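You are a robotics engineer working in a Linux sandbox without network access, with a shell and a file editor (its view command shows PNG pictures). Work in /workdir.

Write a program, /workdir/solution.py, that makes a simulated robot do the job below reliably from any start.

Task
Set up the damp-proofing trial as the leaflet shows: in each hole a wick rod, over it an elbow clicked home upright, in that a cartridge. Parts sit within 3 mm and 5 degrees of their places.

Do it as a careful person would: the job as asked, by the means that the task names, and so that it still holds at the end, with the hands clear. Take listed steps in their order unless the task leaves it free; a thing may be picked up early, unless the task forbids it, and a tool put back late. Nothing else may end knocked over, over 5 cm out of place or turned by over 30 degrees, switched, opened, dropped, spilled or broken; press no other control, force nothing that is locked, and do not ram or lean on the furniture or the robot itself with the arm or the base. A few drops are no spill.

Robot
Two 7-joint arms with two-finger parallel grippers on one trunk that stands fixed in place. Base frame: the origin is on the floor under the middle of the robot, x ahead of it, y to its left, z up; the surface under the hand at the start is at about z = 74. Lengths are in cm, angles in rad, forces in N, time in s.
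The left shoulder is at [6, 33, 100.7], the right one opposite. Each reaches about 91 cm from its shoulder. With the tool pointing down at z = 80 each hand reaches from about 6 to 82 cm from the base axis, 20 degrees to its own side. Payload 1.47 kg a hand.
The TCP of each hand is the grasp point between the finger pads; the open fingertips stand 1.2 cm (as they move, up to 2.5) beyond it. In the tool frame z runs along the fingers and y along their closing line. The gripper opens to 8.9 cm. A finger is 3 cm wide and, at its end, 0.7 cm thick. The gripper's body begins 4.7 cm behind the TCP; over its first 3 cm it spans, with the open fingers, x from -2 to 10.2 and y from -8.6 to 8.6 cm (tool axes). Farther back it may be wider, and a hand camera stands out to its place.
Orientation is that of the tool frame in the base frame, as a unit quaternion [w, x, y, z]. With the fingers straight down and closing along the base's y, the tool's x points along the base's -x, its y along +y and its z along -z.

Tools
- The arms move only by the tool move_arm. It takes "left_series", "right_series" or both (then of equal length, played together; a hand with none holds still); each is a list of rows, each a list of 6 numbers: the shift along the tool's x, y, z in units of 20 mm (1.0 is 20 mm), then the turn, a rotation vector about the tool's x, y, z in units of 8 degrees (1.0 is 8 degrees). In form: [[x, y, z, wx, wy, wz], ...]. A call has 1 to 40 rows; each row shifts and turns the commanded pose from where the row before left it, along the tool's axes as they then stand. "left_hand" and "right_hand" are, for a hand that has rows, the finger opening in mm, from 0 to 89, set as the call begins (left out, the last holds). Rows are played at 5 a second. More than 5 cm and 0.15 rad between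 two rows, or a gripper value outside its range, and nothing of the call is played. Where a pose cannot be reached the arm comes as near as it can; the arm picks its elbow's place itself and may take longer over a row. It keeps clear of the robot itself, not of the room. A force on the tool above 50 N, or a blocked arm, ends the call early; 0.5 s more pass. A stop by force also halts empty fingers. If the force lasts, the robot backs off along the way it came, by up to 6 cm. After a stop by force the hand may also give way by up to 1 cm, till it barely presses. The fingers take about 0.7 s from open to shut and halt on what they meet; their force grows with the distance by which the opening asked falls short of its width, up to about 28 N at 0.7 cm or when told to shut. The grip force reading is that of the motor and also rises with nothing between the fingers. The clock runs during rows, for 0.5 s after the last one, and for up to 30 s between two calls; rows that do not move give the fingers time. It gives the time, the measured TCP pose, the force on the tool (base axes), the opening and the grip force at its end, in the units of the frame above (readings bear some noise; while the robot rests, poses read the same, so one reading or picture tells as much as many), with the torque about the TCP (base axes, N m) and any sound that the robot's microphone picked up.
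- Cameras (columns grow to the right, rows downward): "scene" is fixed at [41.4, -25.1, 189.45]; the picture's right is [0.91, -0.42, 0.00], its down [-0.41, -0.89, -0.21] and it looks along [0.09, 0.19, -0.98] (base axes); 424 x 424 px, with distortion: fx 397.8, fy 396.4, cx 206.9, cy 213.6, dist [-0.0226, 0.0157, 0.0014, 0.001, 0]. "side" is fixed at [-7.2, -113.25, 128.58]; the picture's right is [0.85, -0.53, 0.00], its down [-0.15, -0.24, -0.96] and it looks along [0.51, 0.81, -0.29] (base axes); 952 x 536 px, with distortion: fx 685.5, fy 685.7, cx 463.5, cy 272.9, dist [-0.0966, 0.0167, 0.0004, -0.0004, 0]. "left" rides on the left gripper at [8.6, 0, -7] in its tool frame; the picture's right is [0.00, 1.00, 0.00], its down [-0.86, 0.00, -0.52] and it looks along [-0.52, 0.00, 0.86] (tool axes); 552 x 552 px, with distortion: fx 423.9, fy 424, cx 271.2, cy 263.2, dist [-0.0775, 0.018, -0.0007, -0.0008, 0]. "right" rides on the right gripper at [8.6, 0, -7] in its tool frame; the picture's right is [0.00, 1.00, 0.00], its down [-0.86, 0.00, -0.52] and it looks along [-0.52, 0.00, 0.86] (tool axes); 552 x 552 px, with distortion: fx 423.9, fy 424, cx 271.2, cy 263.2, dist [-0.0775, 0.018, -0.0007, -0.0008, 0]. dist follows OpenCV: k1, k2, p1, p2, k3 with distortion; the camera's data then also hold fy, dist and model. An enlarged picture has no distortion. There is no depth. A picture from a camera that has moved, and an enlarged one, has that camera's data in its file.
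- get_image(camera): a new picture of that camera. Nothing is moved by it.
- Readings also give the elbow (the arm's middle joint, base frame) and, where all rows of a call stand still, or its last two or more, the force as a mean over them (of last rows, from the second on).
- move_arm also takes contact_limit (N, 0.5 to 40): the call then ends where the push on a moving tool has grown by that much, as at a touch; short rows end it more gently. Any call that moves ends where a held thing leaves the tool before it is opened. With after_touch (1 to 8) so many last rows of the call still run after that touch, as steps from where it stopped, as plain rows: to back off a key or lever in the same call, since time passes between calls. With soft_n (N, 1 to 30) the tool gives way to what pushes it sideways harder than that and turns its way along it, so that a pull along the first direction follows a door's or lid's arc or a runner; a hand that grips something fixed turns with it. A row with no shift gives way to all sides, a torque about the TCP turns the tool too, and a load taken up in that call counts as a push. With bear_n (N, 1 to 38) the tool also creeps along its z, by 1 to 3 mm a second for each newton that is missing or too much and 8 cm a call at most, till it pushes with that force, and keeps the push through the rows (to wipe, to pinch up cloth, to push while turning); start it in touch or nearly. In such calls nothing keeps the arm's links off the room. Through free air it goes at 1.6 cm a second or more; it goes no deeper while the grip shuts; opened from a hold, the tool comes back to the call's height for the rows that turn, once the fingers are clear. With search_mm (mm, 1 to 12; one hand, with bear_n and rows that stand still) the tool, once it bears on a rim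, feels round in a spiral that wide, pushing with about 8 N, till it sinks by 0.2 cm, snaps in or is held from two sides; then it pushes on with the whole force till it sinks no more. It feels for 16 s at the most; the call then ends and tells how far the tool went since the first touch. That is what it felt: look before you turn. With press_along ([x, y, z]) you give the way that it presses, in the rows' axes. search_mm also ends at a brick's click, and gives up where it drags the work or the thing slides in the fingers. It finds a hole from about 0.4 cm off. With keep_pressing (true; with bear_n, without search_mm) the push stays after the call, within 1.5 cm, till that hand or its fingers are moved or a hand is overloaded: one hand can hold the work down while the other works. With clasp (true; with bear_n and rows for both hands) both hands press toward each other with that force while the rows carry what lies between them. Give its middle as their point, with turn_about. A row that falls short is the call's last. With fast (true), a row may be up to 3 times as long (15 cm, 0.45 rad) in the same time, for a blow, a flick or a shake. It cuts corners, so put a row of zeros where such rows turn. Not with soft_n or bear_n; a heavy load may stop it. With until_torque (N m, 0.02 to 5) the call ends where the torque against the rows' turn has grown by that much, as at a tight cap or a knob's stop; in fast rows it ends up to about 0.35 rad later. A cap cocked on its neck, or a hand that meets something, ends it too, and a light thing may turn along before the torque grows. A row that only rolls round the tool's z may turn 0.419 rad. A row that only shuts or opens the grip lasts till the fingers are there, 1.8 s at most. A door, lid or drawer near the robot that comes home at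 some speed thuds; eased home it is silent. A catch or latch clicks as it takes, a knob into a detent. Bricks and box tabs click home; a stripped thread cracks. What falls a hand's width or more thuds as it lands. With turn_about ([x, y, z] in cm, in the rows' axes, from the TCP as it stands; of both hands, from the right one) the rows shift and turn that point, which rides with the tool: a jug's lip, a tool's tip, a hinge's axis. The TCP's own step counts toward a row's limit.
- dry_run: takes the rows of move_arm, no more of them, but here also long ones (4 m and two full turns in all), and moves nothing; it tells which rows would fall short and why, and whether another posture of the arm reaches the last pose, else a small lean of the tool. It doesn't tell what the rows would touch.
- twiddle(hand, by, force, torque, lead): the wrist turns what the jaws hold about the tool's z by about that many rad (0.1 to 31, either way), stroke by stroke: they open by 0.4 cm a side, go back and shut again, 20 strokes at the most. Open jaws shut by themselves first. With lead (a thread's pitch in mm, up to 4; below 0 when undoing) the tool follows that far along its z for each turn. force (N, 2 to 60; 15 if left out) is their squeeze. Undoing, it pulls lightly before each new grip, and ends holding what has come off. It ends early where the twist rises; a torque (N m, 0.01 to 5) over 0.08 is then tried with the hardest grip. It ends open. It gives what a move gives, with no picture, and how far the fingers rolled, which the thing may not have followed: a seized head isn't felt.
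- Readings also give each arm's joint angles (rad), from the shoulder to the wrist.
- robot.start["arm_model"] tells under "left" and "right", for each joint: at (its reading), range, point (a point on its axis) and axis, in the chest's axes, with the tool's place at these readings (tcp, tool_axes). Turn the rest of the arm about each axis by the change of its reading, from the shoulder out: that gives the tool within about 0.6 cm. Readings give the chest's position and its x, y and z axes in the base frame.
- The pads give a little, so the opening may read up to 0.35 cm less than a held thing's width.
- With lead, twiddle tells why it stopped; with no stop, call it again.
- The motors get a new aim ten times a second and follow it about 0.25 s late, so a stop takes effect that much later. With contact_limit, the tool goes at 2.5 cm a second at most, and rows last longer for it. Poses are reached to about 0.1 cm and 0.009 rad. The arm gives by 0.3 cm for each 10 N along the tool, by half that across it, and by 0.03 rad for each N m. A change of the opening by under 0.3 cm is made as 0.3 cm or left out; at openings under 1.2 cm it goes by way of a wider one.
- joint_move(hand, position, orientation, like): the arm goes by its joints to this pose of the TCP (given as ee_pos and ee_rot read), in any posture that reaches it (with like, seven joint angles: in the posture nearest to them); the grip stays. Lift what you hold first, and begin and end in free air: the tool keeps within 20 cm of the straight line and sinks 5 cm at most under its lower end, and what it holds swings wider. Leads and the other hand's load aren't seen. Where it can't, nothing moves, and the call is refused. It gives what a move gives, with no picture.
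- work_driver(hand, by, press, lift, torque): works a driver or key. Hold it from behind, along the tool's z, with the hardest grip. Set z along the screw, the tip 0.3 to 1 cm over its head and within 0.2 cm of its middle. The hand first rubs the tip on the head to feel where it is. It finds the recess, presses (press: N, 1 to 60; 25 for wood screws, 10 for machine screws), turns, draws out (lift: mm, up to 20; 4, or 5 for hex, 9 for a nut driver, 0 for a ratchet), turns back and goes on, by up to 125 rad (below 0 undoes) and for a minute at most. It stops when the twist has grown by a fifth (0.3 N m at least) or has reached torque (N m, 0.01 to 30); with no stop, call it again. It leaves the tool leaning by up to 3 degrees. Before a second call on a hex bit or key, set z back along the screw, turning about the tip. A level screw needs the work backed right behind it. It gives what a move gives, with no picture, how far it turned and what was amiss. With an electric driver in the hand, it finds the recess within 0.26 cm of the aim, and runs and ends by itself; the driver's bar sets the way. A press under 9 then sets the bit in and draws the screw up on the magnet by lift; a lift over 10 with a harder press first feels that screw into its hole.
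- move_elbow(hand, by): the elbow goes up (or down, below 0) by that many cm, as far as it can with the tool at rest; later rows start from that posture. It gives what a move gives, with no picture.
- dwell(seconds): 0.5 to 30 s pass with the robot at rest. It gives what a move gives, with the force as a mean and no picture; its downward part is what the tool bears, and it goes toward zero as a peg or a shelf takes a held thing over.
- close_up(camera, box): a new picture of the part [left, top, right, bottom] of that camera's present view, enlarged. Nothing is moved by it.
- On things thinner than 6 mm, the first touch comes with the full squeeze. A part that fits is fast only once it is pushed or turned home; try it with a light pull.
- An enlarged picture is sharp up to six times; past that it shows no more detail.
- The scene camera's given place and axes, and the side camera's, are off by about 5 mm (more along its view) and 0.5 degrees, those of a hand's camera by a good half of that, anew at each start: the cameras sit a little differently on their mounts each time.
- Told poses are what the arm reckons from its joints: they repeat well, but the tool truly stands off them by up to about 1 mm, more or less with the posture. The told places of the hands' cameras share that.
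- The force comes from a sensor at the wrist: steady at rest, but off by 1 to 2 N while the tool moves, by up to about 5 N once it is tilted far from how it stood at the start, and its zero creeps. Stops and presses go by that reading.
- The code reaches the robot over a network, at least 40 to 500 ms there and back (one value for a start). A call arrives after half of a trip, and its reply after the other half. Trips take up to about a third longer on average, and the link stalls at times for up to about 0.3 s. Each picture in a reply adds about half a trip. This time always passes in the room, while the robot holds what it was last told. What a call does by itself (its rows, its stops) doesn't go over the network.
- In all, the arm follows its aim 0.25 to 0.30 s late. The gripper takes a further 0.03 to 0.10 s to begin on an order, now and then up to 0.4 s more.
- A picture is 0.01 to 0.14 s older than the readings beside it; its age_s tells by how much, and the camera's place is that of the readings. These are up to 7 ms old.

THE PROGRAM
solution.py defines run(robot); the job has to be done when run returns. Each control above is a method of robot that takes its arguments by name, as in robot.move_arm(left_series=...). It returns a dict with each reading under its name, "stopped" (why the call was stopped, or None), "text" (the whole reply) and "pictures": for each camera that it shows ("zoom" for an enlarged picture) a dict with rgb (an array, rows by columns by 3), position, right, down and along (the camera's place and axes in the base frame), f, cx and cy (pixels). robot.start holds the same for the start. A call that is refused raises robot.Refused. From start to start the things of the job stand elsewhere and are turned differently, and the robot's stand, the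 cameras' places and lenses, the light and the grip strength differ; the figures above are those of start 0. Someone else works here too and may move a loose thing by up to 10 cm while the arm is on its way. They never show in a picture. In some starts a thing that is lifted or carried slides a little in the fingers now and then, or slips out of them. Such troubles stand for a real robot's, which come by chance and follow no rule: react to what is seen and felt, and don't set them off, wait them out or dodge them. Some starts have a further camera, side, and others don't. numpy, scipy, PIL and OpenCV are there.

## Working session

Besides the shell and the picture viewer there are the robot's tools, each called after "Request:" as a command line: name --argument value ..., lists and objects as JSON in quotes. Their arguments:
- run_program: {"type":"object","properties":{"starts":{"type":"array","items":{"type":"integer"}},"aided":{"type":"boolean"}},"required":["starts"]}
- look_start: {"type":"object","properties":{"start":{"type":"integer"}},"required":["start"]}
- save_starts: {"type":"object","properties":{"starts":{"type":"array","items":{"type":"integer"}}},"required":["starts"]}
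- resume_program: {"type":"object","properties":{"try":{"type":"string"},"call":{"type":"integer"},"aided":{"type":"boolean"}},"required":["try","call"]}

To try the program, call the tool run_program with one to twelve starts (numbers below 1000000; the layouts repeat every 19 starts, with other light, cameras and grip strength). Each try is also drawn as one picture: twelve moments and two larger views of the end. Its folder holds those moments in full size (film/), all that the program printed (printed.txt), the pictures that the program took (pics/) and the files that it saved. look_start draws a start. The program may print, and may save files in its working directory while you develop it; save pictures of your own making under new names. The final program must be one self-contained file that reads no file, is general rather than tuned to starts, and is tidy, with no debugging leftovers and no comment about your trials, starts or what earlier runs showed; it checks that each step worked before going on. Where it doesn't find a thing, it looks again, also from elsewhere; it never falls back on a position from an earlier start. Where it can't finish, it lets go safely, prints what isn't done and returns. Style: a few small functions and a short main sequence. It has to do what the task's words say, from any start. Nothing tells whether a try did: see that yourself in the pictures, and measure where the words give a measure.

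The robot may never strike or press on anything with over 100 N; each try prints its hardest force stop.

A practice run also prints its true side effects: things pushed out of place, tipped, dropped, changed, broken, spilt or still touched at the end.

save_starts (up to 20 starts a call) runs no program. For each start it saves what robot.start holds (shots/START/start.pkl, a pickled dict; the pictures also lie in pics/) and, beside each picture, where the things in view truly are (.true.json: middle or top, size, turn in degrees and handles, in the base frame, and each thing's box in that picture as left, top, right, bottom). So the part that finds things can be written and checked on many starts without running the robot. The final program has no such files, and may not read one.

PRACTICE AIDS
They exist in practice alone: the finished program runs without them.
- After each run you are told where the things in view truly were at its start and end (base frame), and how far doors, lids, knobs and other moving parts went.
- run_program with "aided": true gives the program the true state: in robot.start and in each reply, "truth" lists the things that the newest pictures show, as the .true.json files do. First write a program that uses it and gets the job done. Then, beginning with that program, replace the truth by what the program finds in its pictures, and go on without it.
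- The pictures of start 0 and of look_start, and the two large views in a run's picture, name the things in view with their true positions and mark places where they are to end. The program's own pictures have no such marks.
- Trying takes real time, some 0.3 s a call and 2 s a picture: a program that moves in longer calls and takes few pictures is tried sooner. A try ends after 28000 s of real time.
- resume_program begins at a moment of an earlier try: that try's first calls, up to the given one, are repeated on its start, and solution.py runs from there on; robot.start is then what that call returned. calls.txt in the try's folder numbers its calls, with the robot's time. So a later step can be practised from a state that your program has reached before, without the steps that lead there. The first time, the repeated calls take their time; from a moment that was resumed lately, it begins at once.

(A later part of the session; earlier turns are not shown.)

```bash
cd /workdir && cat src/f_arm.py src/g_plan.py
```

```text
# ---------------------------------------------------------------- the arms

MAX_STRETCH = 63.5
TOUCH = "as much as was asked"


class Kinematics:
    """One arm's joints, to find out where it reaches and in which posture."""

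    SWIVELS = np.array([-1.1, -0.8, -0.5, -0.25, 0.0, 0.3, 0.6])

    def __init__(self, start, name):
        model = start["arm_model"][name]
        chest = frame(start["chest position"], np.transpose(start["chest axes"]))
        self.rest, self.limits = np.array(model["at"]), np.array(model["range"])
        self.axes = np.array(model["axis"]) @ chest[:3, :3].T
        self.points = place(chest, model["point"])
        self.tool = chest @ frame(model["tcp"], np.transpose(model["tool_axes"]))
        self.side = 1 if name == "left" else -1

    def forward(self, joints):
        """Tool places, axes and Jacobians for a batch of joint angles."""
        vectors = (joints - self.rest)[:, :, None] * self.axes
        turns = Rotation.from_rotvec(vectors.reshape(-1, 3)).as_matrix().reshape(-1, 7, 3, 3)
        turn, offset = np.tile(np.eye(3), (len(joints), 1, 1)), np.zeros((len(joints), 3))
        axes, points = np.zeros_like(vectors), np.zeros_like(vectors)
        for j in range(7):
            axes[:, j], points[:, j] = turn @ self.axes[j], turn @ self.points[j] + offset
            turn = turn @ turns[:, j]
            offset = points[:, j] - turn @ self.points[j]
        tcp = turn @ self.tool[:3, 3] + offset
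        jacobian = np.concatenate([np.cross(axes, tcp[:, None] - points), 30 * axes], 2)
        return tcp, turn @ self.tool[:3, :3], jacobian.transpose(0, 2, 1)

    def stretch(self, pose):
        """Distance from the shoulder to the wrist; the straight arm spans 64.9 cm."""
        hub = place(pose, (0, 0, -24.7)) - self.points[0]
        along = hub @ pose[:3, 2]
        return float(np.hypot(along, np.linalg.norm(hub - along * pose[:3, 2]) - 7.6))

    def posture(self, pose):
        """Comfortable joint angles for a pose, or None."""
        if self.stretch(pose) > MAX_STRETCH:
            return None
        bearing = np.radians(heading(place(pose, (0, 0, -20)) - self.points[0]))
        joints = np.tile([0, -0.2, 0, 1.7, 0, 1.4, 0.0], (len(self.SWIVELS), 1))
        joints[:, 2] = self.SWIVELS
        joints[:, 0] = -self.side * bearing - self.SWIVELS
        _, turn, jacobian = self.forward(joints)
        roll_axis = jacobian[:, 3:, 6] / 30
        joints[:, 6] = np.arctan2(np.sum(np.cross(turn[:, :, 0], pose[:3, 0]) * roll_axis, 1),
                                  turn[:, :, 0] @ pose[:3, 0])
        for _ in range(25):
            tcp, turn, jacobian = self.forward(joints)
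            off = Rotation.from_matrix(pose[:3, :3] @ turn.transpose(0, 2, 1)).as_rotvec()
            error = np.c_[pose[:3, 3] - tcp, 30 * off]
            if np.abs(error).max() < 0.02:
                break
            jacobian[:, :, 2] = 0
            damped = jacobian @ jacobian.transpose(0, 2, 1) + 2 * np.eye(6)
            change = (jacobian.transpose(0, 2, 1) @ np.linalg.solve(damped, error[:, :, None]))[:, :, 0]
            joints += change / np.maximum(1, np.abs(change).max(1, keepdims=True) / 0.5)
        joints[:, 6] = (joints[:, 6] + np.pi) % (2 * np.pi) - np.pi
        room = np.minimum(joints - self.limits[:, 0], self.limits[:, 1] - joints)
        cost = np.abs(self.SWIVELS + 0.2) + 4 * np.maximum(0, 0.4 - room.min(1))
        cost[(np.abs(error).max(1) > 0.1) | (room[:, :6].min(1) < 0.08)] = np.inf
        return np.clip(joints[cost.argmin()], *self.limits.T) if np.isfinite(cost.min()) else None

    def bearing(self, pose):
        return heading(pose[:3, 3] - self.points[0])

    def winding(self, pose):
        """The hand's turn about the vertical, from 0 to 360 degrees between the ends of the last joint's range."""
        return (heading(pose[:3, 1]) - 90 - self.bearing(pose)) % 360

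    def strain(self, pose):
        """How awkward a pose is; infinite if it is of no use."""
        lean, stretch = np.degrees(np.arccos(np.clip(-pose[2, 2], -1, 1))), self.stretch(pose)
        if lean > 63 or abs(pose[2, 1]) > 0.12 or stretch > MAX_STRETCH:
            return np.inf
        return lean / 60 + max(0, stretch - 55) / 6 + max(0, abs(self.winding(pose) - 180) - 140) / 60

    def within_reach(self, pose):
        """The pose, drawn toward the shoulder if it lies too far out."""
        back = (self.points[0] - pose[:3, 3]) * (1, 1, 0)
        for _ in range(40):
            if self.stretch(pose) > MAX_STRETCH - 0.5:
                pose = frame(back / np.linalg.norm(back)) @ pose
        return pose

    def whole_turns(self, start, goal, last_joint=None):
        """The whole turns about the vertical that keep the last joint in its range between two poses."""
        begin = self.winding(start)
        if last_joint is not None:
            begin += 360 * round((180 + self.side * np.degrees(last_joint) - begin) / 360)
        ends = [end for end in self.winding(goal) + np.array([-360, 0, 360]) if abs(end - 180) < 186]
        needed = min(ends, key=lambda end: abs(end - begin)) - begin + self.bearing(goal) - self.bearing(start)
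        return round((needed - np.degrees(turn_between(start, goal)[2])) / 360)


class Setback(Exception):
    """A step went wrong and has to be taken again."""


def insist(trouble):
    """Take any trouble, such as a move that ended early, as a setback."""
    if trouble:
        raise Setback(trouble)


class Arm(Kinematics):
    """One arm with its gripper and its camera."""

    def __init__(self, robot, name):
        super().__init__(robot.start, name)
        self.robot, self.name, self.reply = robot, name, robot.start
        self.cast, self.mount, self.camera_error, self.wall, self.snapped = (0, 0), frame(), frame(), None, False
        self.aim, self.rest_pose = self.pose, hand_pose((24, 50 * self.side, 112), 90 * self.side)

    def read(self, what):
        return np.array(self.reply[f"{self.name}_{what}"], float)

    @property
    def pose(self):
        return frame(self.read("ee_pos"), Rotation.from_quat(np.roll(self.read("ee_rot"), -1)).as_matrix())

    @property
    def gap(self):
        return float(self.read("finger_gap"))

    @property
    def skin(self):
        return hand_skin(round(max(self.gap, 0), 1))

    @property
    def resting(self):
        return distance(self.pose, self.rest_pose) < 3

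    def follow(self, way, **options):
        """Move along poses; tells why the move ended early, if it did."""
        for first in range(0, len(way), 40):
            start, piece = self.aim, way[first:first + 40]
            self.reply = self.robot.move_arm(**{f"{self.name}_series": rows_along(start, piece)}, **options)
            self.snapped |= "snap" in self.reply["text"]
            stop = self.reply["stopped"] or ("out of reach" if "out of reach" in self.reply["text"] else None)
            self.aim = self.pose if stop else piece[-1]
            if stop and TOUCH in stop:
                line = [pose for a, b in zip([start] + piece, piece) for pose in between(a, b, 0.04)]
                self.aim = min([start] + line, key=functools.partial(distance, self.pose))
            if stop:
                return stop
        return None

    def go(self, pose, step=2.0, **options):
        return self.follow(between(self.aim, pose, step), **options)

    def slide(self, by, step=2.0, **options):
        return self.go(frame(by) @ self.aim, step, **options)

    def settle(self, pose):
        """Go to a pose in free air, and take out any clear miss."""
        if distance(self.aim, pose) > 0.02 or angle(self.aim, pose) > 0.1:
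            insist(self.go(pose, 1.0))
        if distance(self.pose, pose) > 0.13 or angle(self.pose, pose) > 0.55:
            self.aim = self.pose
            insist(self.go(pose, 1.0))

    def jaws(self, opening):
        self.follow([self.aim] * 3, **{f"{self.name}_hand": 10 * opening})

    def can_follow(self, way):
        coarse = way[::-1][::-(-len(way) // 40)][::-1]
        reply = self.robot.dry_run(**{f"{self.name}_series": rows_along(self.aim, coarse)})
        return "would fall short" not in reply["text"]

    def swing_to(self, pose):
        """Go by the joints to a pose in free air, in a comfortable posture."""
        joints = self.posture(pose)
        orientation = np.roll(Rotation.from_matrix(pose[:3, :3]).as_quat(), 1)
        like = {} if joints is None else {"like": joints.tolist()}
        try:
            self.reply = self.robot.joint_move(hand=self.name, position=pose[:3, 3].tolist(),
                                               orientation=orientation.tolist(), **like)
        except self.robot.Refused as refusal:
            raise Setback(str(refusal)) from refusal
        self.aim = self.pose if self.reply["stopped"] else pose
        insist(self.reply["stopped"])

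    def photograph(self):
        return self.robot.get_image(camera=self.name)["pictures"][self.name]

    def view(self, picture, pose, gap):
        view = View(picture, camera_pose(picture) @ self.camera_error, self.cast)
        view.hidden = view.cover(fingers(gap, PADS + LINKS[:2]), pose, 3)
        return view

    def look(self):
        return self.view(self.photograph(), self.pose, self.gap)

    def calibrate(self, shots):
        """Find the camera's tint, and its true place from where the open fingers show in its pictures."""
        picture, pose, gap = shots[0]
        self.cast = colour_cast([shot[0] for shot in shots])
        mount = self.mount = inverse(pose) @ camera_pose(picture)
        view = View({**picture, "rgb": np.max([shot[0]["rgb"] for shot in shots], 0)}, mount, self.cast)
        view.hidden[-70:] = True
        moved, share = fit([fingers(gap, PADS)], frame(), [(view, view.hidden)], (0.2, 0.2, 0.4, 0.17, 0.17, 0.17),
                           mount, reaches=(30, 20, 12, 8, 5, 3, 3))
        if share > 0.5:
            self.camera_error = inverse(moved @ mount) @ mount


# ---------------------------------------------------------------- planning

HOVER, LIFT, SAG = 7.0, 2.5, 2.2


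def back_off(pose, by):
    return pose @ shift(z=-by)


def routes(bench, arm, start, goal, skin, ignore=(), last_joint=None):
    """Clear ways between two poses, the low and straight ones first."""
    if bench.room([goal], skin, ignore) < 0.1:
        return
    turns = arm.whole_turns(start, goal, last_joint)
    tight = min(1.0, bench.room([start, goal], skin, ignore) - 0.1)
    middle = (start[:3, 3] + goal[:3, 3]) / 2
    detours = (None, middle - (12, 0, 0), (start[0, 3], goal[1, 3]), (goal[0, 3], start[1, 3]))
    for rise, detour in itertools.product((0, 2.5, 5, 8, 12, 16, 20, 24), detours):
        height = max(start[2, 3], goal[2, 3]) + rise
        first, last = [arm.within_reach(raised(pose, height - pose[2, 3])) for pose in (start, goal)]
        across = between(first, last, roll=turns)
        if detour is not None:
            bend = np.interp(np.linspace(0, 1, len(across) + 1)[1:], (0, 0.5, 1), (0, 1, 0))
            aside = np.r_[detour[:2] - (first[:2, 3] + last[:2, 3]) / 2, 0]
            across = [frame(aside * part) @ pose for part, pose in zip(bend, across)]
            across = [pose for a, b in zip([first] + across, across) for pose in between(a, b)]
        ends = between(start, first, 2.0), between(last, goal, 2.0)
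        if (max(map(arm.stretch, across)) < MAX_STRETCH and bench.room(across, skin, ignore) > 1.0
                and bench.room(ends[0] + ends[1], skin, ignore) > tight
                and bench.room([raised(pose, -SAG) for pose in across], skin, ignore) > 0):
            yield ends[0] + [first] + across + [last] + ends[1]


class Stance:
    """The hand at one end of a move; turn tells which way round it holds a part that looks the same both ways."""

    def __init__(self, bench, arm, grip, turn, pose, passes, ignore):
        self.bench, self.arm, self.grip, self.turn, self.pose = bench, arm, grip, turn, pose
        self.passes, self.ignore, self.cost, self.winding = passes, ignore, arm.strain(pose), arm.winding(pose)
        self.misses = 0

    def opening(self):
        """How wide the fingers have room to open; None if the hand has no room or reach."""
        poses, width = self.passes(), self.grip.width
        if max(map(self.arm.stretch, poses)) > MAX_STRETCH + 0.5:
            return None
        shut = self.bench.room([self.pose], hand_skin(width), self.ignore)
        for opening, margin in ((width + 2.0, min(0.55, shut - 0.05)), (width + 1.0, 0.25)):
            if shut > 0.25 and self.bench.room(poses, hand_skin(round(opening, 1)), self.ignore) > margin:
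                return opening if self.arm.posture(self.pose) is not None else None
        return None


class Goal:
    """Where a part is to go: into a hole, given as its pose, or onto the table."""

    def __init__(self, bench, kind, pose, hole=None):
        self.bench, self.kind, self.pose, self.hole = bench, kind, pose, hole
        self.way_in = np.array([0, 0, -LIFT]) if hole is None else bench.wall[:3, :3] @ kind.way_in
        self.direction = self.way_in / np.linalg.norm(self.way_in)

    def ready(self, hand):
        """The hand's pose just before the part goes in."""
        return frame(-self.way_in) @ hand

    def deepest(self, hand):
        """The hand's pose with the part home, or as far in as the fingers may go."""
        if self.hole is None or self.kind is not rod:
            return hand
        tips = place(inverse(self.bench.wall) @ hand, hand_skin(1.2))
        return frame(-self.direction * max(0, tips[tips[:, 2] < 14.5, 0].max() + 0.5)) @ hand

    def passes(self, hand):
        end = self.deepest(hand)
        return between(self.ready(hand), end) + [self.ready(hand), back_off(end, 4)]

    def stances(self, arm, grip, ignore):
        ignore = ignore + [thing for thing in self.bench.things if self.hole is not None and thing.hole == self.hole]
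        turns = self.kind.turns if self.kind is cartridge else [frame()]
        hands = [self.pose @ turn @ grip.pose for turn in turns]
        stances = [Stance(self.bench, arm, grip, turn, self.deepest(hand), functools.partial(self.passes, hand), ignore)
                   for turn, hand in zip(turns, hands)]
        return [stance for stance in stances if np.isfinite(stance.cost)]


class Move:
    """One arm's way of taking a thing to a goal."""

    def __init__(self, thing, goal, pick, drop, cost):
        self.thing, self.goal, self.pick, self.drop, self.cost = thing, goal, pick, drop, cost
        self.bench, self.arm, self.grip, self.kind = pick.bench, pick.arm, pick.grip, thing.kind
        self.held = inverse(self.grip.pose)

    def skin(self):
        """The hand's skin together with that of the part it holds."""
        return np.vstack([hand_skin(self.grip.width), place(self.held, self.kind.skin)])

    def target(self):
        """The part's last pose, as this arm reckons."""
        as_gauged = frame() if self.goal.hole is None or self.arm.wall is None else self.arm.wall @ inverse(self.bench.wall)
        return as_gauged @ self.goal.pose @ self.drop.turn

    def hand(self):
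        """The hand's pose with the part at its goal."""
        return self.target() @ inverse(self.held)

    def in_hand(self):
        return -0.4 < self.arm.gap - self.grip.width < 0.3

    def works(self):
        if self.pick.misses > 1 or self.pick.opening is None or self.drop.opening is None:
            return False
        start, end = raised(self.pick.pose, LIFT), self.goal.ready(self.hand())
        way = next(routes(self.bench, self.arm, start, end, self.skin(), self.drop.ignore), None)
        self.pick.misses += way is None
        return way is not None


def approach(pose):
    return [back_off(pose, by) for by in (0, 1.5, 3, 5, HOVER)]


def picks_of(bench, arms, thing):
    """The ways to take hold of a thing, by arm and grip."""
    picks = {}
    for arm, grip in itertools.product(arms, thing.kind.grips):
        hands = [thing.pose @ turn @ grip.pose for turn in thing.kind.turns]
        stances = [Stance(bench, arm, grip, turn, hand, functools.partial(approach, hand), [thing])
                   for turn, hand in zip(thing.kind.turns, hands)]
        picks[arm, grip] = [stance for stance in stances if np.isfinite(stance.cost) and sum(
            distance(stance.pose, failed) < 1.5 and angle(stance.pose, failed) < 40 for failed in thing.failed_grasps) < 2]
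    return picks


def best_move(picks, goal, favourite=None):
    """The easiest move that works, given the picks of each thing."""
    moves = []
    for thing in picks:
        for (arm, grip), stances in picks[thing].items():
            if stances and (grip.final or goal.hole is None):
                base = grip.cost + distance(thing.pose, goal.pose) / 80 + thing.setbacks + 0.3 * (arm is not favourite)
                moves += [Move(thing, goal, pick, drop, base + pick.cost + drop.cost + abs(pick.winding - drop.winding) / 300)
                          for drop in goal.stances(arm, grip, [thing]) for pick in stances]
    return next((move for move in sorted(moves, key=lambda move: move.cost) if move.works()), None)


def in_the_way(bench, point, margin=0):
    """Whether something tall here would hinder the hands at the rods and the holes."""
    x, y, _ = place(inverse(bench.wall), point)
    return x < margin and abs(y) < 30 + margin


def free_spots(bench, thing, near, keep_off):
    """Places on the table, well apart, where a thing has room to stand; the handiest first."""
    column = np.array([(0, 0, z) for z in (2, 5, 9, 13)], float) + (0, 0, TABLE_Z)
    others = [other for other in bench.things if other is not thing]
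    rated = []
    for x, y in itertools.product(np.arange(-24, 20, 2.0), np.arange(-60, 61, 2.0)):
        spot = place(bench.wall, (x, y, 0)) * (1, 1, 0)
        behind = x > -6 and abs(y) < 34
        if behind or bench.inland(spot) < 6 or keep_off and in_the_way(bench, spot, 1.5):
            continue
        if keep_off and any(other.kind in (rod, elbow) and other.hole is None
                            and np.linalg.norm(other.middle()[:2] - spot[:2]) < 16 for other in others):
            continue
        room = min([gaps(other.kind.shape, other.pose, column + spot).min() for other in others
                    if np.linalg.norm(other.middle()[:2] - spot[:2]) < other.kind.size / 2 + 10] + [9.0])
        if room > 4:
            rated.append((np.linalg.norm(spot[:2] - near[:2]) - 4 * room - 2 * min(bench.inland(spot), 12), spot))
    spots = []
    for _, spot in sorted(rated, key=lambda pair: pair[0]):
        if all(np.linalg.norm(spot - other) > 5 for other in spots):
            spots.append(spot)
    upright = frame(turn=bench.wall[:3, :3]) @ thing.kind.restings[0]
    return [frame(spot - upright[:3, :3] @ thing.kind.middle * (1, 1, 0)) @ upright for spot in spots]


def move_aside(bench, arms, thing, onward=None):
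    """A move to a free spot: out of the way, or to where the thing can be taken on to a further goal."""
    picks, home = {thing: picks_of(bench, arms, thing)}, thing.pose
    if not any(stance.opening for stances in picks[thing].values() for stance in stances):
        return None
    near = thing.middle() if onward is None else place(onward.pose, (-12, 0, 0)) * 0.6 + thing.middle() * 0.4
    for spot in free_spots(bench, thing, near, keep_off=onward is None)[:25]:
        move = best_move(picks, Goal(bench, thing.kind, spot))
        if move and onward is not None:
            thing.pose = spot
            move = best_move({thing: picks_of(bench, arms, thing)}, onward) and move
            thing.pose = home
        if move:
            return move
    return None


def hemmed_in(bench, thing):
    """Whether a thing stands so near the wall that the parts on it would bar the way to it."""
    x, y, _ = place(inverse(bench.wall), thing.middle())
    return x > -12 and abs(y) < 29 and thing.setbacks < 4


def moves_toward(bench, arms, goal, favourite):
    """Moves that put a part into a hole or prepare for that, the most urgent first; None for each that fails."""
    for thing in sorted(bench.loose(cartridge), key=lambda thing: thing.pose[1, 3]):
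        if goal.kind is not cartridge and in_the_way(bench, thing.middle()) and thing.setbacks < 4:
            yield move_aside(bench, arms, thing)
    things = sorted(bench.loose(goal.kind), key=lambda thing: distance(thing.pose, goal.pose) + 80 * thing.setbacks)
    for group in ([thing for thing in things if hemmed_in(bench, thing) and goal.kind is not rod], things):
        yield best_move({thing: picks_of(bench, arms, thing) for thing in group}, goal, favourite)
        for thing in group:
            yield move_aside(bench, arms, thing, goal)
    for thing, kind in itertools.product(things, PARTS):
        for other in bench.loose(kind):
            if kind is not goal.kind and np.linalg.norm(other.middle() - thing.middle()) < 15:
                yield move_aside(bench, arms, other)
```

```bash
cd /workdir && cat src/h_moves.py src/i_job.py
```

```text
# ---------------------------------------------------------------- getting about and looking

FIRST_LOOKS = {"left": [((33, 45, 111), 0, -11), ((33, 16, 111), 0, -11), ((50, 35, 108), -20, -10)],
               "right": [((33, -42, 111), 0, -11), ((33, -13, 111), 0, -11), ((58, -25, 108), 0, -5)]}
FURTHER_LOOKS = [(16, -16), (16, 16), (14, -42), (14, 42), (-14, -45), (-14, -15), (-14, 15), (-14, 45),
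                 (16, 0), (-5, -30), (-5, 0), (-5, 30), (35, -45), (35, 45)]


def aloft(bench, arm, pose, skin):
    """The pose, raised until the hand may swing over everything."""
    top = max([TABLE_Z + 14.5] + [place(thing.pose, thing.kind.skin)[:, 2].max() for thing in bench.things])
    return arm.within_reach(raised(pose, max(0, top + 6 - place(pose, skin)[:, 2].min())))


def clear_way(bench, arm, goal, skin, ignore=()):
    ways = routes(bench, arm, arm.aim, goal, skin, ignore, arm.read("joint angles")[6])
    return next(filter(arm.can_follow, itertools.islice(ways, 5)), None)


def travel(bench, arm, goal, skin=None, ignore=()):
    """Go along a clear way to a pose."""
    way = clear_way(bench, arm, goal, arm.skin if skin is None else skin, ignore)
    insist(arm.follow(way) if way else "no clear way")


def fly(bench, arm, goal, skin=None, ignore=()):
    """Go up, and then by the joints to above a pose."""
    skin = arm.skin if skin is None else skin
    top = aloft(bench, arm, arm.aim, skin)
    if distance(arm.aim, top) > 0.5:
        way = clear_way(bench, arm, top, skin, ignore)
        insist(arm.follow(way) if way else arm.go(top, contact_limit=12))
    arm.swing_to(aloft(bench, arm, goal, skin))


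def make_room(bench, arms, worker=None):
    """Take every arm but the working one to its rest."""
    for arm in arms:
        if arm is not worker and not arm.resting:
            fly(bench, arm, arm.rest_pose)


def survey(arms):
    """Look over the table with both hands; gives what stands there."""
    views = []
    for arm, other in zip(arms, arms[::-1]):
        other.swing_to(other.rest_pose)
        shots = []
        for look in FIRST_LOOKS[arm.name]:
            arm.swing_to(hand_pose(*look))
            shots.append((arm.photograph(), arm.pose, arm.gap))
        arm.calibrate(shots)
        views += [arm.view(*shot) for shot in shots]
    wall = find_wall(views)
    if wall is None:
        raise Setback("the wall was not found")
    bench = Bench(wall, find_table(views))
    bench.observe(views)
    return bench


def viewpoint(bench, arms, point):
    """The arm and the pose that give the best view of a point on the table."""
    best = (np.inf, None, None)
    for arm, yaw, tilt in itertools.product(arms, range(0, 360, 30), (-30, -15, 0, 15)):
        camera = hand_pose((0, 0, 0), yaw, tilt) @ arm.mount
        pose = hand_pose(point - camera[:3, 3] + camera[:3, 2] * 36 / camera[2, 2], yaw, tilt)
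        pose = aloft(bench, arm, pose, hand_skin(8.9))
        x, y, z = place(inverse(pose @ arm.mount), point)
        sight = np.linspace(place(pose, arm.mount[:3, 3]), point, 30)
        cost = (arm.strain(pose) / 4 + 4 * (x ** 2 + y ** 2) / z ** 2 + z / 30 + 0.1 * arm.resting
                + max(0, 1 - gaps(WALL, bench.wall, sight).min()) + 9 * (bench.room([pose], hand_skin(8.9)) < 3))
        best = min(best, (cost, arm, pose), key=lambda option: option[0])
    return best[1:]


def take_stock(bench, arms, near=None, thorough=False):
    """Look from further places for as long as a part is missing, first near where it was."""
    points = [place(bench.wall, (x, y, 3)) for x, y in FURTHER_LOOKS]
    if near is not None:
        points = sorted(points + [np.r_[near[:2], TABLE_Z + 3]], key=lambda point: np.linalg.norm(point[:2] - near[:2]))
    for point in points:
        if not thorough and not bench.missing():
            return
        arm, pose = viewpoint(bench, arms, point)
        with contextlib.suppress(Setback):
            make_room(bench, arms, arm)
            fly(bench, arm, pose)
            arm.jaws(8.9)
            bench.observe([arm.look()])


def gauge_wall(bench, arms, arm):
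    """Measure the holes from close by, so that they are known the way this arm reckons."""
    views = []
    make_room(bench, arms, arm)
    for y in (-15 * arm.side, 0, 15 * arm.side):
        pose = arm.within_reach(bench.wall @ hand_pose((-8, y, 13), 0, 15))
        with contextlib.suppress(Setback):
            if not views:
                fly(bench, arm, pose)
                arm.jaws(8.9)
            travel(bench, arm, pose)
            views.append(arm.look())
    for view, thing in itertools.product(views, bench.things):
        if place(inverse(bench.wall), thing.middle())[0] < 3:
            view.hidden |= view.cover(thing.kind.shape, thing.pose, 4)
    wall, share = fit([WALL] + MOUTHS, bench.wall, [(view, view.hidden) for view in views],
                      (0.3, 0.3, 0.2, 0.1, 0.1, 0.6)) if views else (None, 0)
    arm.wall = wall if share > 0.3 else bench.wall


# ---------------------------------------------------------------- handling one part

SNUG, LOOSE = (0.1, 0.03, 0.1, 0.2, 0.5, 0.2), (0.6, 0.03, 0.6, 0.3, 6, 0.3)
SLIDES = [frame()] + [shift(x, 0, z) @ spin("y", turn) for x in (-0.7, 0.7) for z in (-0.7, 0.7) for turn in (-14, 0, 14)]
LEANS = [frame()] + [spin(axis, turn) for axis in "xy" for turn in (-2, 2)]
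NUDGES = [(0, 0), (0, 0.25), (0, -0.25), (0.25, 0), (-0.25, 0), (0, 0.5), (0, -0.5)]
BORE_DEPTH, BORE_PLAY, MAX_OVERHANG, MAX_LEAN = 1.4, 0.22, 4.65, 1.6


def check_pick(move):
    """Look at the thing to be taken; gives the hand's pose for that."""
    bench, thing, missing = move.bench, move.thing, move.bench.missing()
    bench.observe([move.arm.look()])
    if thing in bench.things and thing.match < 0.4:
        bench.things.remove(thing)
    grasp = thing.pose @ move.pick.turn @ move.grip.pose
    if thing not in bench.things or distance(grasp, move.pick.pose) > 1.5 or angle(grasp, move.pick.pose) > 10:
        raise Setback(f"the {move.kind.name} is not where it was")
    insist(bench.missing() > missing and "a part has gone from its place")
    if bench.room(approach(grasp), hand_skin(round(move.pick.opening, 1)), [thing]) < 0.1:
        raise Setback(f"no room at the {move.kind.name}")
    return grasp


def line_up(move):
    """Come to hover over the thing, until two looks agree on its place; gives the hand's pose for taking it."""
    fly(move.bench, move.arm, back_off(move.pick.pose, HOVER))
    move.arm.jaws(move.pick.opening)
    grasp = check_pick(move)
    for _ in range(3):
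        travel(move.bench, move.arm, back_off(grasp, HOVER))
        before, grasp = grasp, check_pick(move)
        if distance(before, grasp) < 0.4:
            return grasp
    raise Setback(f"the place of the {move.kind.name} is unclear")


def take(move):
    """Close the fingers on the thing."""
    arm, thing = move.arm, move.thing
    grasp = move.pick.pose = line_up(move)
    try:
        arm.settle(back_off(grasp, HOVER - 1))
        insist(arm.go(grasp, 1.0, contact_limit=8))
        arm.jaws(0)
        insist(not move.in_hand() and f"the {move.kind.name} was not gripped well")
    except Setback:
        thing.failed_grasps.append(grasp)
        arm.jaws(move.pick.opening)
        arm.go(back_off(grasp, HOVER))
        raise
    move.bench.things.remove(thing)


def carry(move):
    """Lift the held part and bring it to just before its goal."""
    bench, arm, ready, ignore = move.bench, move.arm, move.goal.ready(move.hand()), move.drop.ignore
    insist(arm.go(raised(arm.aim, LIFT), 0.6))
    way = clear_way(bench, arm, ready, move.skin(), ignore)
    if way:
        return insist(arm.follow(way))
    fly(bench, arm, ready, move.skin(), ignore)
    travel(bench, arm, ready, move.skin(), ignore)


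def gauge_grip(move):
    """See how the part sits in the fingers now, for it may have slid."""
    view, tool, shapes = move.arm.look(), move.arm.pose, [move.kind.shape]
    view.blockers, view.colours["pale"] = (fingers(move.arm.gap, PADS + LINKS[:2]), tool), view.colours["grey"]
    views, pads = [(view, np.zeros_like(view.hidden))], tool @ shift(z=1)
    pose, share = fit(shapes, tool @ move.held, views, SNUG, pads, (6, 4, 3))
    guesses = [fit(shapes, pads @ slide @ shift(z=-1) @ move.held, views, LOOSE, pads, (28, 20, 12, 7, 4, 3)) for slide in SLIDES]
    slid, slid_share = max(guesses, key=lambda guess: guess[1])
    if slid_share > max(0.45, share + 0.14):
        pose, _ = fit(shapes, slid, views, LOOSE, pads, (6, 4, 3))
    move.held = inverse(tool) @ pose


def press(arm, end, direction, limit, beyond, clicks=False):
    """Push toward a pose, yielding sideways, until it clicks, bottoms or is passed; gives the way left and whether it is firm.

    A part has bottomed when it stands still near the pose under clearly more force than it took to slide.
    """
    unloaded, arm.snapped, righted, sliding, before = arm.read("ft_force"), False, 0.0, 0.0, np.inf
    arm.go(end, 0.4, contact_limit=min(8, limit))
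    for _ in range(40):
        force, pose, aim = arm.read("ft_force") - unloaded, arm.pose, arm.aim
        push, left = -force @ direction, (end - pose)[:3, 3] @ direction
        sliding, before = max(sliding, push) if before - left > 0.12 else sliding, left
        firm = arm.snapped or not clicks and left < 0.5 and push > min(sliding + 4, limit)
        if firm or push > limit or left + beyond < 0.08:
            break
        if angle(pose, end) > 0.5 and righted < 2.5:
            righted += 0.7 * angle(pose, end)
            aim = frame(aim[:3, 3], twist(np.r_[0, 0, 0, 0.7 * turn_between(pose, end)])[:3, :3] @ aim[:3, :3])
        step = np.clip(left - 0.1, 0.3 if beyond and limit > 8 else 0.15, 0.5 if push < limit - 8 else 0.3)
        if arm.go(frame(step * direction + 0.03 * (force + push * direction)) @ aim, 0.25):
            break
    arm.go(frame(-left * direction) @ end)
    return left, firm or arm.snapped


def feed(move):
    """Bring the held part into its place, or as far as the fingers may go; tells whether it is surely home."""
    bench, arm, goal, kind = move.bench, move.arm, move.goal, move.kind
    across = np.array([bench.wall[:3, 1], np.cross(goal.direction, bench.wall[:3, 1])])
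    for nudge in NUDGES:
        gauge_grip(move)
        hand = frame(nudge @ across) @ move.hand()
        cramped = bench.room(goal.passes(hand), hand_skin(move.grip.width), move.drop.ignore) < 0.15
        if cramped or distance(hand, goal.deepest(hand)) > MAX_OVERHANG:
            insist(goal.hole is not None and f"the {kind.name} has slid too far in the fingers")
            hand = move.drop.pose
        arm.settle(goal.ready(hand))
        if goal.hole is None:
            left, home = press(arm, hand, goal.direction, 3, 0.6)
        else:
            left, home = press(arm, goal.deepest(hand), goal.direction, kind.force, 0.35 * (kind is not rod), kind is elbow)
        insist(not move.in_hand() and f"the {kind.name} has left the fingers")
        if left < (1.5 if goal.hole is None else kind.slack):
            return home and kind is not rod
        insist(arm.go(goal.ready(hand), 1.0))
    raise Setback(f"the {kind.name} does not go in")


def deliver(move):
    """Carry the held part to its goal and let go of it; tells whether it is surely home."""
    carry(move)
    home, thing = feed(move), move.thing
    thing.pose, thing.hole, thing.seen_from = move.goal.pose @ move.drop.turn, move.goal.hole, np.inf
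    move.bench.things.append(thing)
    move.arm.jaws(move.drop.opening)
    return home


def drooping(move):
    """The pose that a rod sinks to when it is let go part way in its hole."""
    hole = move.target() @ inverse(rod.seat)
    middle = place(inverse(hole) @ move.arm.pose @ move.held, (0, 0, 0))[0] - BORE_DEPTH
    slope = BORE_PLAY / max(2.0, middle + 5.5) * (middle < 0)
    return hole @ shift(BORE_DEPTH, 0, -BORE_PLAY / 2) @ spin("y", -np.degrees(slope)) @ shift(middle)


def regrip(move, pose, grip):
    """Take hold of a part as it sits in its hole, set it straight and press it home."""
    arm, way = move.arm, move.goal.direction
    move.grip, move.held = grip, inverse(grip.pose)
    arm.go(pose @ grip.pose, 1.0, contact_limit=8)
    arm.jaws(0)
    if not move.in_hand():
        arm.jaws(move.drop.opening)
        move.bench.things.remove(move.thing)
        raise Setback(f"the {move.kind.name} has fallen out")
    arm.go(frame(-way * ((move.hand() - arm.aim)[:3, 3] @ way)) @ move.hand(), 0.3)
    left, firm = press(arm, move.hand(), way, move.kind.force, 0.8)
    arm.jaws(move.drop.opening)
    return firm and left < 0.5


def push_home(move):
    """Push a part that sits in its hole the rest of the way with the closed fingers."""
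    arm, way, kind = move.arm, move.goal.direction, move.kind
    tips = place(frame(turn=move.drop.pose[:3, :3]), [(x, 0, fingertip(0)) for x in (-1.49, 1.49)])
    lead = tips[(tips @ way).argmax()] if np.ptp(tips @ way) > 0.3 else tips.mean(0)
    hand = frame(place(move.target(), kind.back) - lead, move.drop.pose[:3, :3])
    behind = frame(-(kind.slack + 1) * way) @ hand
    insist(arm.slide(-way * ((arm.aim - behind)[:3, 3] @ way), contact_limit=12))
    arm.settle(behind)
    arm.jaws(0)
    left, firm = press(arm, hand, way, 38, 0.5, kind is elbow)
    insist(arm.go(behind))
    arm.jaws(move.drop.opening)
    return firm or abs(left) < 0.15


def inspect(move):
    """The pose of a cartridge that stands in its elbow."""
    arm, target = move.arm, move.target()
    insist(arm.go(back_off(target @ move.grip.pose, 4)))
    view, nozzle = arm.look(), target @ shift(z=2)
    views = [(view, move.bench.hiding(view, cartridge, target, move.thing))]
    guesses = [fit([CARTRIDGE], nozzle @ lean @ shift(z=-2), views, (0.12, 0.12, 0.12, 3, 3, 0.01), nozzle, (7, 5, 3, 3))
               for lean in LEANS]
    pose, share = max(guesses, key=lambda guess: guess[1])
    return pose if share > 0.5 else target


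def finish(move, home):
    """Set right what is still amiss with a part that has been let go in its hole."""
    for _ in range(5):
        if not home:
            home = regrip(move, drooping(move), END_GRIP) if move.kind is rod else push_home(move)
            continue
        pose = inspect(move) if move.kind is cartridge else move.target()
        if angle(pose, move.target()) < MAX_LEAN:
            return
        home = regrip(move, pose, move.grip)
    insist(not home and f"the {move.kind.name} is not home")


def set_down(move):
    """Put a part that is still in the hand onto a free spot, or else back where it was taken."""
    bench, arm = move.bench, move.arm
    for spot in free_spots(bench, move.thing, arm.pose[:3, 3], keep_off=move.kind is cartridge):
        goal = Goal(bench, move.kind, spot)
        for drop in sorted(goal.stances(arm, move.grip, []), key=lambda drop: drop.cost + angle(drop.pose, arm.pose) / 200):
            if drop.opening:
                move.goal, move.drop = goal, drop
                return deliver(move)
    move.goal, move.drop = Goal(bench, move.kind, move.thing.pose), move.pick
    return deliver(move)


# ---------------------------------------------------------------- the job

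def recover(move, arms):
    """After a setback, put down what is still in the hand and look for what has gone."""
    bench, thing = move.bench, move.thing
    thing.setbacks += 1
    for _ in range(3):
        if thing not in bench.things and move.in_hand():
            with contextlib.suppress(Setback):
                set_down(move)
    insist(thing not in bench.things and move.in_hand() and f"the {move.kind.name} cannot be put down")
    take_stock(bench, arms, move.arm.pose[:3, 3])


def fill(bench, arms, kind, hole):
    """Get a part of a kind into a hole."""
    goal, searches = Goal(bench, kind, bench.wall @ HOLES[hole] @ kind.seat, hole), 0
    for _ in range(16):
        move = next(filter(None, moves_toward(bench, arms, goal, next((arm for arm in arms if not arm.resting), None))), None)
        if move is None:
            searches += 1
            insist(searches > 2 and f"no {kind.name} can be taken")
            take_stock(bench, arms, thorough=True)
            continue
        try:
            for arm in sorted(arms, key=lambda arm: arm is move.arm):
                if move.goal is goal and arm.wall is None:
                    gauge_wall(bench, arms, arm)
            make_room(bench, arms, move.arm)
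            take(move)
            home = deliver(move)
            if move.goal is goal:
                return finish(move, home)
        except Setback as setback:
            if move.thing in bench.things and move.thing.hole is not None:
                raise
            print("Setback:", setback)
            recover(move, arms)
    raise Setback("too many setbacks")


def let_go(bench, arms):
    """Lower whatever is still held until it rests on something, and take the hands away."""
    for arm in arms:
        if arm.gap > 0.5 and arm.read("finger_force") > 8:
            arm.go(raised(arm.aim, -30), contact_limit=3)
            arm.jaws(min(8.9, arm.gap + 2))
    with contextlib.suppress(Setback):
        make_room(bench, arms)


def run(robot):
    arms, bench = [Arm(robot, "left"), Arm(robot, "right")], None
    steps = list(itertools.product(PARTS, reversed(range(len(HOLES)))))
    try:
        bench = survey(arms)
        take_stock(bench, arms)
        while steps:
            fill(bench, arms, *steps[0])
            steps.pop(0)
    except Setback as setback:
        print(f"Stopped ({setback}). Not done:", ", ".join(f"{kind.name} {hole + 1}" for kind, hole in steps))
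    if bench:
        let_go(bench, arms)
```

```bash
cd /workdir && cat v/x_dev.py v/x_drop.py shots.py seg.py dbg.py build.py
```

```text
# ======== dev logging
import pickle, time, traceback
np.set_printoptions(precision=2, suppress=True, linewidth=250)
LOG = open("log.txt", "w"); SHOTS = []; G = {"n": 0, "pic": 0, "t0": time.time(), "time": 0, "bench": None, "truth": None}
def log(*a):
    print(*a, file=LOG, flush=True)
def ypr(P):
    return np.array([wrapped(heading(P[:3, 1]) - 90), -np.degrees(np.arcsin(np.clip(P[2, 0], -1, 1))), np.degrees(np.arcsin(P[2, 1]))]).round(1)
class Spy:
    def __init__(self, robot):
        self.r = robot; self.start = robot.start; self.Refused = robot.Refused
    def __getattr__(self, name):
        def call(**k):
            G["n"] += 1
            try:
                r = getattr(self.r, name)(**k)
            except self.Refused as e:
                log(f"  #{G['n']} {name} REFUSED {e}"); raise
            if name == "get_image":
                G["truth"] = r.get("truth"); G["pic"] += 1; G["picture"] = r["pictures"][k["camera"]]
            elif name == "dry_run":
                if "would fall short" in r["text"]: log(f"  #{G['n']} dry", r["text"][:260].replace("\n", " | "))
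            else:
                h = k.get("hand") or ("left" if "left_series" in k else "right")
                P = frame(r[h + "_ee_pos"], Rotation.from_quat(np.roll(r[h + "_ee_rot"], -1)).as_matrix())
                G["time"] = r["time"]
                extra = [l for l in r["text"].split("\n") if l.startswith("heard") or "reach" in l]
                log(f"  #{G['n']} t{r['time']:.0f} {h[0]} {'J' if name == 'joint_move' else len(k[h + '_series'])}", P[:3, 3], ypr(P), "F", np.round(r[h + "_ft_force"], 1),
                    "T", np.array(r[h + "_torque"]), "g", r[h + "_finger_gap"], "j3,7", np.array(r[h + "_joint angles"])[[2, 6]], (r["stopped"] or "")[-150:].replace("the commanded pose now lies on the row's line, as far along as the tool got", "")[-60 if "as much" in (r["stopped"] or "") else 0:], *extra)
            return r
        return call
NAMES = {"wick rod": "wick rod", "elbow": "feed elbow", "cartridge": "fluid cartridge"}
def versus(kind, pose):
    c = place(pose, {"wick rod": (0, 0, 0), "elbow": (2.3, 0, 1.325), "cartridge": (0, 0, 7.25)}[kind.name])
    T = [t for t in G["truth"] or [] if t["name"] == NAMES[kind.name]]
    if not T: return f"est {c}"
    t = min(T, key=lambda t: np.linalg.norm(t["centre"] - c))
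    ax = pose[:3, 2 if kind is cartridge else 0]
    return f"est-true {c - t['centre']} axis {ax} true {t['centre']} yaw {t['yaw']} tilt {t['tilt']} ft {t.get('foot_top_z')}"
def state():
    b = G["bench"]
    return b and dict(wall=b.wall, table=b.table, things=[(t.kind.name, t.pose, t.hole, t.seen_from) for t in b.things])
_look = Arm.look
def look(self):
    v = _look(self); p = dict(G["picture"]); p["rgb"] = cv2.imencode(".jpg", p["rgb"], [cv2.IMWRITE_JPEG_QUALITY, 97, cv2.IMWRITE_JPEG_SAMPLING_FACTOR, cv2.IMWRITE_JPEG_SAMPLING_FACTOR_444])[1]
    m = G.get("move")
    SHOTS.append(dict(n=G["n"], why=traceback.extract_stack()[-2].name, pic=p, arm=self.name, pose=self.pose, gap=self.gap, cast=self.cast, err=self.camera_error, wall=self.wall, truth=G["truth"], state=state(),
                      move=m and dict(kind=m.kind.name, held=m.held, grip=m.grip.pose, target=m.target(), hole=m.goal.hole)))
    log(f"  #{G['n']} shot {len(SHOTS) - 1} {SHOTS[-1]['why']}")
    return v
Arm.look = look
def wrap(name, after=None, before=None):
    f = globals()[name]
    def g(*a, **k):
        s = before(*a, **k) if before else None
        try:
            r = f(*a, **k)
        except Setback as e:
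            log(f"! {name}: {e}"); raise
        if after: after(r, s, *a, **k)
        return r
    globals()[name] = g
def _take(m):
    G["move"] = m
    log(f"== t{G['time']:.0f} real {time.time() - G['t0']:.0f} {m.arm.name} {m.kind.name} at", m.thing.middle(), "->", m.goal.hole if m.goal.hole is not None else m.goal.pose[:3, 3], "grip", m.kind.grips.index(m.grip), ypr(m.pick.pose), ypr(m.drop.pose), "open", m.pick.opening, m.drop.opening)
def _survey(r, s, arms):
    G["bench"] = r; log("survey wall", r.wall[:3, 3], heading(r.wall[:3, 0]), [(k.name, len(r.all(k))) for k in PARTS + (rest, rack)])
def _grip(r, s, m):
    D = m.held @ m.grip.pose
    log("> grip shift", place(m.held, m.kind.middle) - place(inverse(m.grip.pose), m.kind.middle), "turn", np.degrees(Rotation.from_matrix(D[:3, :3]).as_rotvec()), "SLID" if distance(s, m.held) > 0.3 or angle(s, m.held) > 1.8 else "", versus(m.kind, m.arm.pose @ m.held))
wrap("survey", _survey); wrap("take", None, _take); wrap("deliver"); wrap("carry")
wrap("take_stock", lambda r, s, b, *a, **k: log("> stock", [(k.name, len(b.all(k))) for k in PARTS]))
wrap("check_pick", lambda r, s, m: log("> pick", versus(m.kind, m.thing.pose)))
wrap("gauge_grip", _grip, lambda m: m.held)
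wrap("gauge_wall", lambda r, s, b, arms, a: log("> wall", a.name, a.wall[:3, 3], np.degrees(turn_between(frame(), a.wall)), a.wall is b.wall))
wrap("press", lambda r, s, a, *x: log("> press left", round(r[0], 2), r[1], "snap" if a.snapped else ""))
wrap("push_home", lambda r, s, m: log("> push", r)); wrap("regrip", lambda r, s, m, *a: log("> regrip", r))
wrap("set_down", None, lambda m: log("> set_down")); wrap("finish"); wrap("feed")
wrap("inspect", lambda r, s, m: log("> inspect off", place(r, m.kind.middle) - place(m.target(), m.kind.middle), np.degrees(turn_between(m.target(), r)), versus(m.kind, r)))
_run = run
def print(*a, **k):
    import builtins
    builtins.print(*a, **k) if k else (log("P", *a), builtins.print(" ".join(map(str, a))[:70]))
def run(robot):
    try:
        _run(Spy(robot))
    except Exception:
        log(traceback.format_exc()); raise
    finally:
        log(f"END t{G['time']:.0f} real {time.time() - G['t0']:.0f} cpu {time.process_time():.0f}"); pickle.dump(SHOTS, open("shots.pkl", "wb"))


# ======== drop test
RNG = np.random.default_rng(int(abs(time.time() * 1000)) % 100000)
DROP_AT = {k.name: {int(RNG.integers(0, 4))} for k in PARTS}; CARRIES = {k.name: 0 for k in PARTS}
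_carry = carry
def carry(move):
    n = CARRIES[move.kind.name]; CARRIES[move.kind.name] += 1
    G["drop"] = move.arm.pose if n in DROP_AT[move.kind.name] else None
    try:
        return _carry(move)
    finally:
        G["drop"] = None
_follow = Arm.follow
def follow(self, way, **o):
    P = G.get("drop")
    if P is not None and len(way) > 6:
        G["drop"] = None
        k = int(RNG.integers(2, len(way) - 1))
        _follow(self, way[:k]); self.jaws(min(8.9, self.gap + 1.2)); self.jaws(0)
        log("> DROP at", self.pose[:3, 3])
        return "dropped for the test"
    return _follow(self, way, **o)
Arm.follow = follow
import pickle,glob,cv2,numpy as np,build,dbg,mont
S=build.module(); np.set_printoptions(precision=2,suppress=True,linewidth=220)
K={k.name:k for k in (S.rod,S.elbow,S.cartridge,S.rest,S.rack)}
def load(run):
    return pickle.load(open(glob.glob(f'/workdir/runs/{run}*/shots.pkl')[0],'rb'))
def view(e,links=2):
    p=dict(e['pic']); p['rgb']=cv2.imdecode(p['rgb'],1)
    v=S.View(p,S.camera_pose(p)@e['err'],e['cast']); v.hidden=v.cover(S.fingers(e['gap'],S.PADS+S.LINKS[:links]),e['pose'],3); return v
def bench(e):
    b=S.Bench(e['state']['wall'],e['state']['table'])
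    for n,P,h,sf in e['state']['things']:
        t=S.Thing(K[n],P,sf); t.hole=h; b.things.append(t)
    return b
import sys,re,glob
def seg(run,t0,t1):
    f=glob.glob(f'/workdir/runs/{run}*/log.txt')[0]; on=False
    for l in open(f):
        m=re.search(r' t(\d+) ',l)
        if m: on=t0<=int(m.group(1))<=t1
        if on:
            l=re.sub(r' j3,7 \[.*?\]','',l.rstrip()); l=l.replace('nd): the force on the tool changed by as much as was asked;','TOUCH').replace('; the commanded pose is now the measured one','')
            l=re.sub(r' +',' ',l).replace('[ ','[').replace(' ]',']')
            if '-T' not in sys.argv: l=re.sub(r' T \[.*?\]','',l)
            print(l[:230])
seg(sys.argv[1],int(sys.argv[2]),int(sys.argv[3]))
import cv2, numpy as np
def draw(S,view,items,scale=1,gamma=.8,reach=3):
    im=np.ascontiguousarray((255*(view.rgb[:,:,::-1]/255.)**gamma).astype(np.uint8))
    im=cv2.resize(im,None,fx=scale,fy=scale,interpolation=cv2.INTER_CUBIC)
    for it in items:
        shape,pose=it[:2]
        p,n,o,s=view.edges(shape,pose,reach,it[2] if len(it)>2 else view.hidden)
        if not len(p): continue
        uv=view.project(p)
        for a,oo,ss in zip(uv,o[:,0],s[:,0]):
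            cv2.circle(im,tuple(((a+.5)*scale-.5).round().astype(int)),max(0,scale//2),(0,255,0) if abs(oo)<1 and ss>.25 else (0,255,255) if abs(oo)<2 and ss>.25 else (0,0,255),-1)
    return im
def toolpose(S,e):
    w,x,y,z=e['rot']; return S.frame(e['pos'],S.Rotation.from_quat([x,y,z,w]).as_matrix())
import sys,glob
def text(extra=()):
    return ''.join(open(f).read() for f in sorted(glob.glob('/workdir/src/[a-z]_*.py'))+list(extra))
def module(extra=()):
    import types
    t=text(extra); open('/tmp/sol_mod.py','w').write(t)
    m=types.ModuleType('sol'); exec(compile(t,'/tmp/sol_mod.py','exec'),m.__dict__); return m
if __name__=='__main__':
    open('/workdir/solution.py','w').write(text(sys.argv[1:]))
```

```bash
cd /workdir && ls runs | tail -12; for s in 0 1 6; do echo "--- $s"; grep -v "^  #" runs/020_start$s/log.txt | grep -n -E "DROP|^P |stock|^!|END" | cut -c1-170 | head -24; done
```

```text
019_start3
019_start7
019_start8
019_start9
020_start0
020_start1
020_start11
020_start17
020_start3
020_start6
020_start8
020_start9
--- 0
2:> stock [('wick rod', 5), ('elbow', 5), ('cartridge', 5)]
39:> DROP at [51.96 -6.9  82.57]
40:! carry: dropped for the test
41:! deliver: dropped for the test
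42:P Setback: dropped for the test
43:> stock [('wick rod', 5), ('elbow', 5), ('cartridge', 5)]
51:> stock [('wick rod', 5), ('elbow', 5), ('cartridge', 5)]
52:> stock [('wick rod', 5), ('elbow', 5), ('cartridge', 5)]
53:P Stopped (no wick rod can be taken). Not done: wick rod 1, elbow 5, elbow 4, elbow 3, elbow 2, elbow 1, cartridge 5, cartridge 4, cartridge 3, cartridge 2, cartridge 
54:END t625 real 530 cpu 79
--- 1
2:> stock [('wick rod', 5), ('elbow', 5), ('cartridge', 5)]
6:> DROP at [ 44.85 -10.95  96.18]
7:! carry: dropped for the test
8:! deliver: dropped for the test
9:P Setback: dropped for the test
10:> stock [('wick rod', 5), ('elbow', 5), ('cartridge', 5)]
14:! carry: stopped in row 20 (right hand): the held thing left the tool; the commanded pose is now the measured one
15:! deliver: stopped in row 20 (right hand): the held thing left the tool; the commanded pose is now the measured one
16:P Setback: stopped in row 20 (right hand): the held thing left the tool; the commanded pose is now the measured one
17:> stock [('wick rod', 5), ('elbow', 5), ('cartridge', 5)]
35:> DROP at [38.01 19.56 82.48]
36:! carry: dropped for the test
37:! deliver: dropped for the test
38:P Setback: dropped for the test
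39:> stock [('wick rod', 5), ('elbow', 5), ('cartridge', 5)]
61:> stock [('wick rod', 5), ('elbow', 5), ('cartridge', 5)]
62:> stock [('wick rod', 5), ('elbow', 5), ('cartridge', 5)]
63:P Stopped (no wick rod can be taken). Not done: wick rod 1, elbow 5, elbow 4, elbow 3, elbow 2, elbow 1, cartridge 5, cartridge 4, cartridge 3, cartridge 2, cartridge 
64:END t706 real 611 cpu 105
--- 6
2:> stock [('wick rod', 5), ('elbow', 5), ('cartridge', 5)]
22:> DROP at [42.35 12.99 82.5 ]
23:! carry: dropped for the test
24:! deliver: dropped for the test
25:P Setback: dropped for the test
26:> stock [('wick rod', 5), ('elbow', 5), ('cartridge', 5)]
48:> stock [('wick rod', 5), ('elbow', 5), ('cartridge', 5)]
49:> stock [('wick rod', 5), ('elbow', 5), ('cartridge', 5)]
50:P Stopped (no wick rod can be taken). Not done: wick rod 1, elbow 5, elbow 4, elbow 3, elbow 2, elbow 1, cartridge 5, cartridge 4, cartridge 3, cartridge 2, cartridge 
51:END t565 real 511 cpu 82
```

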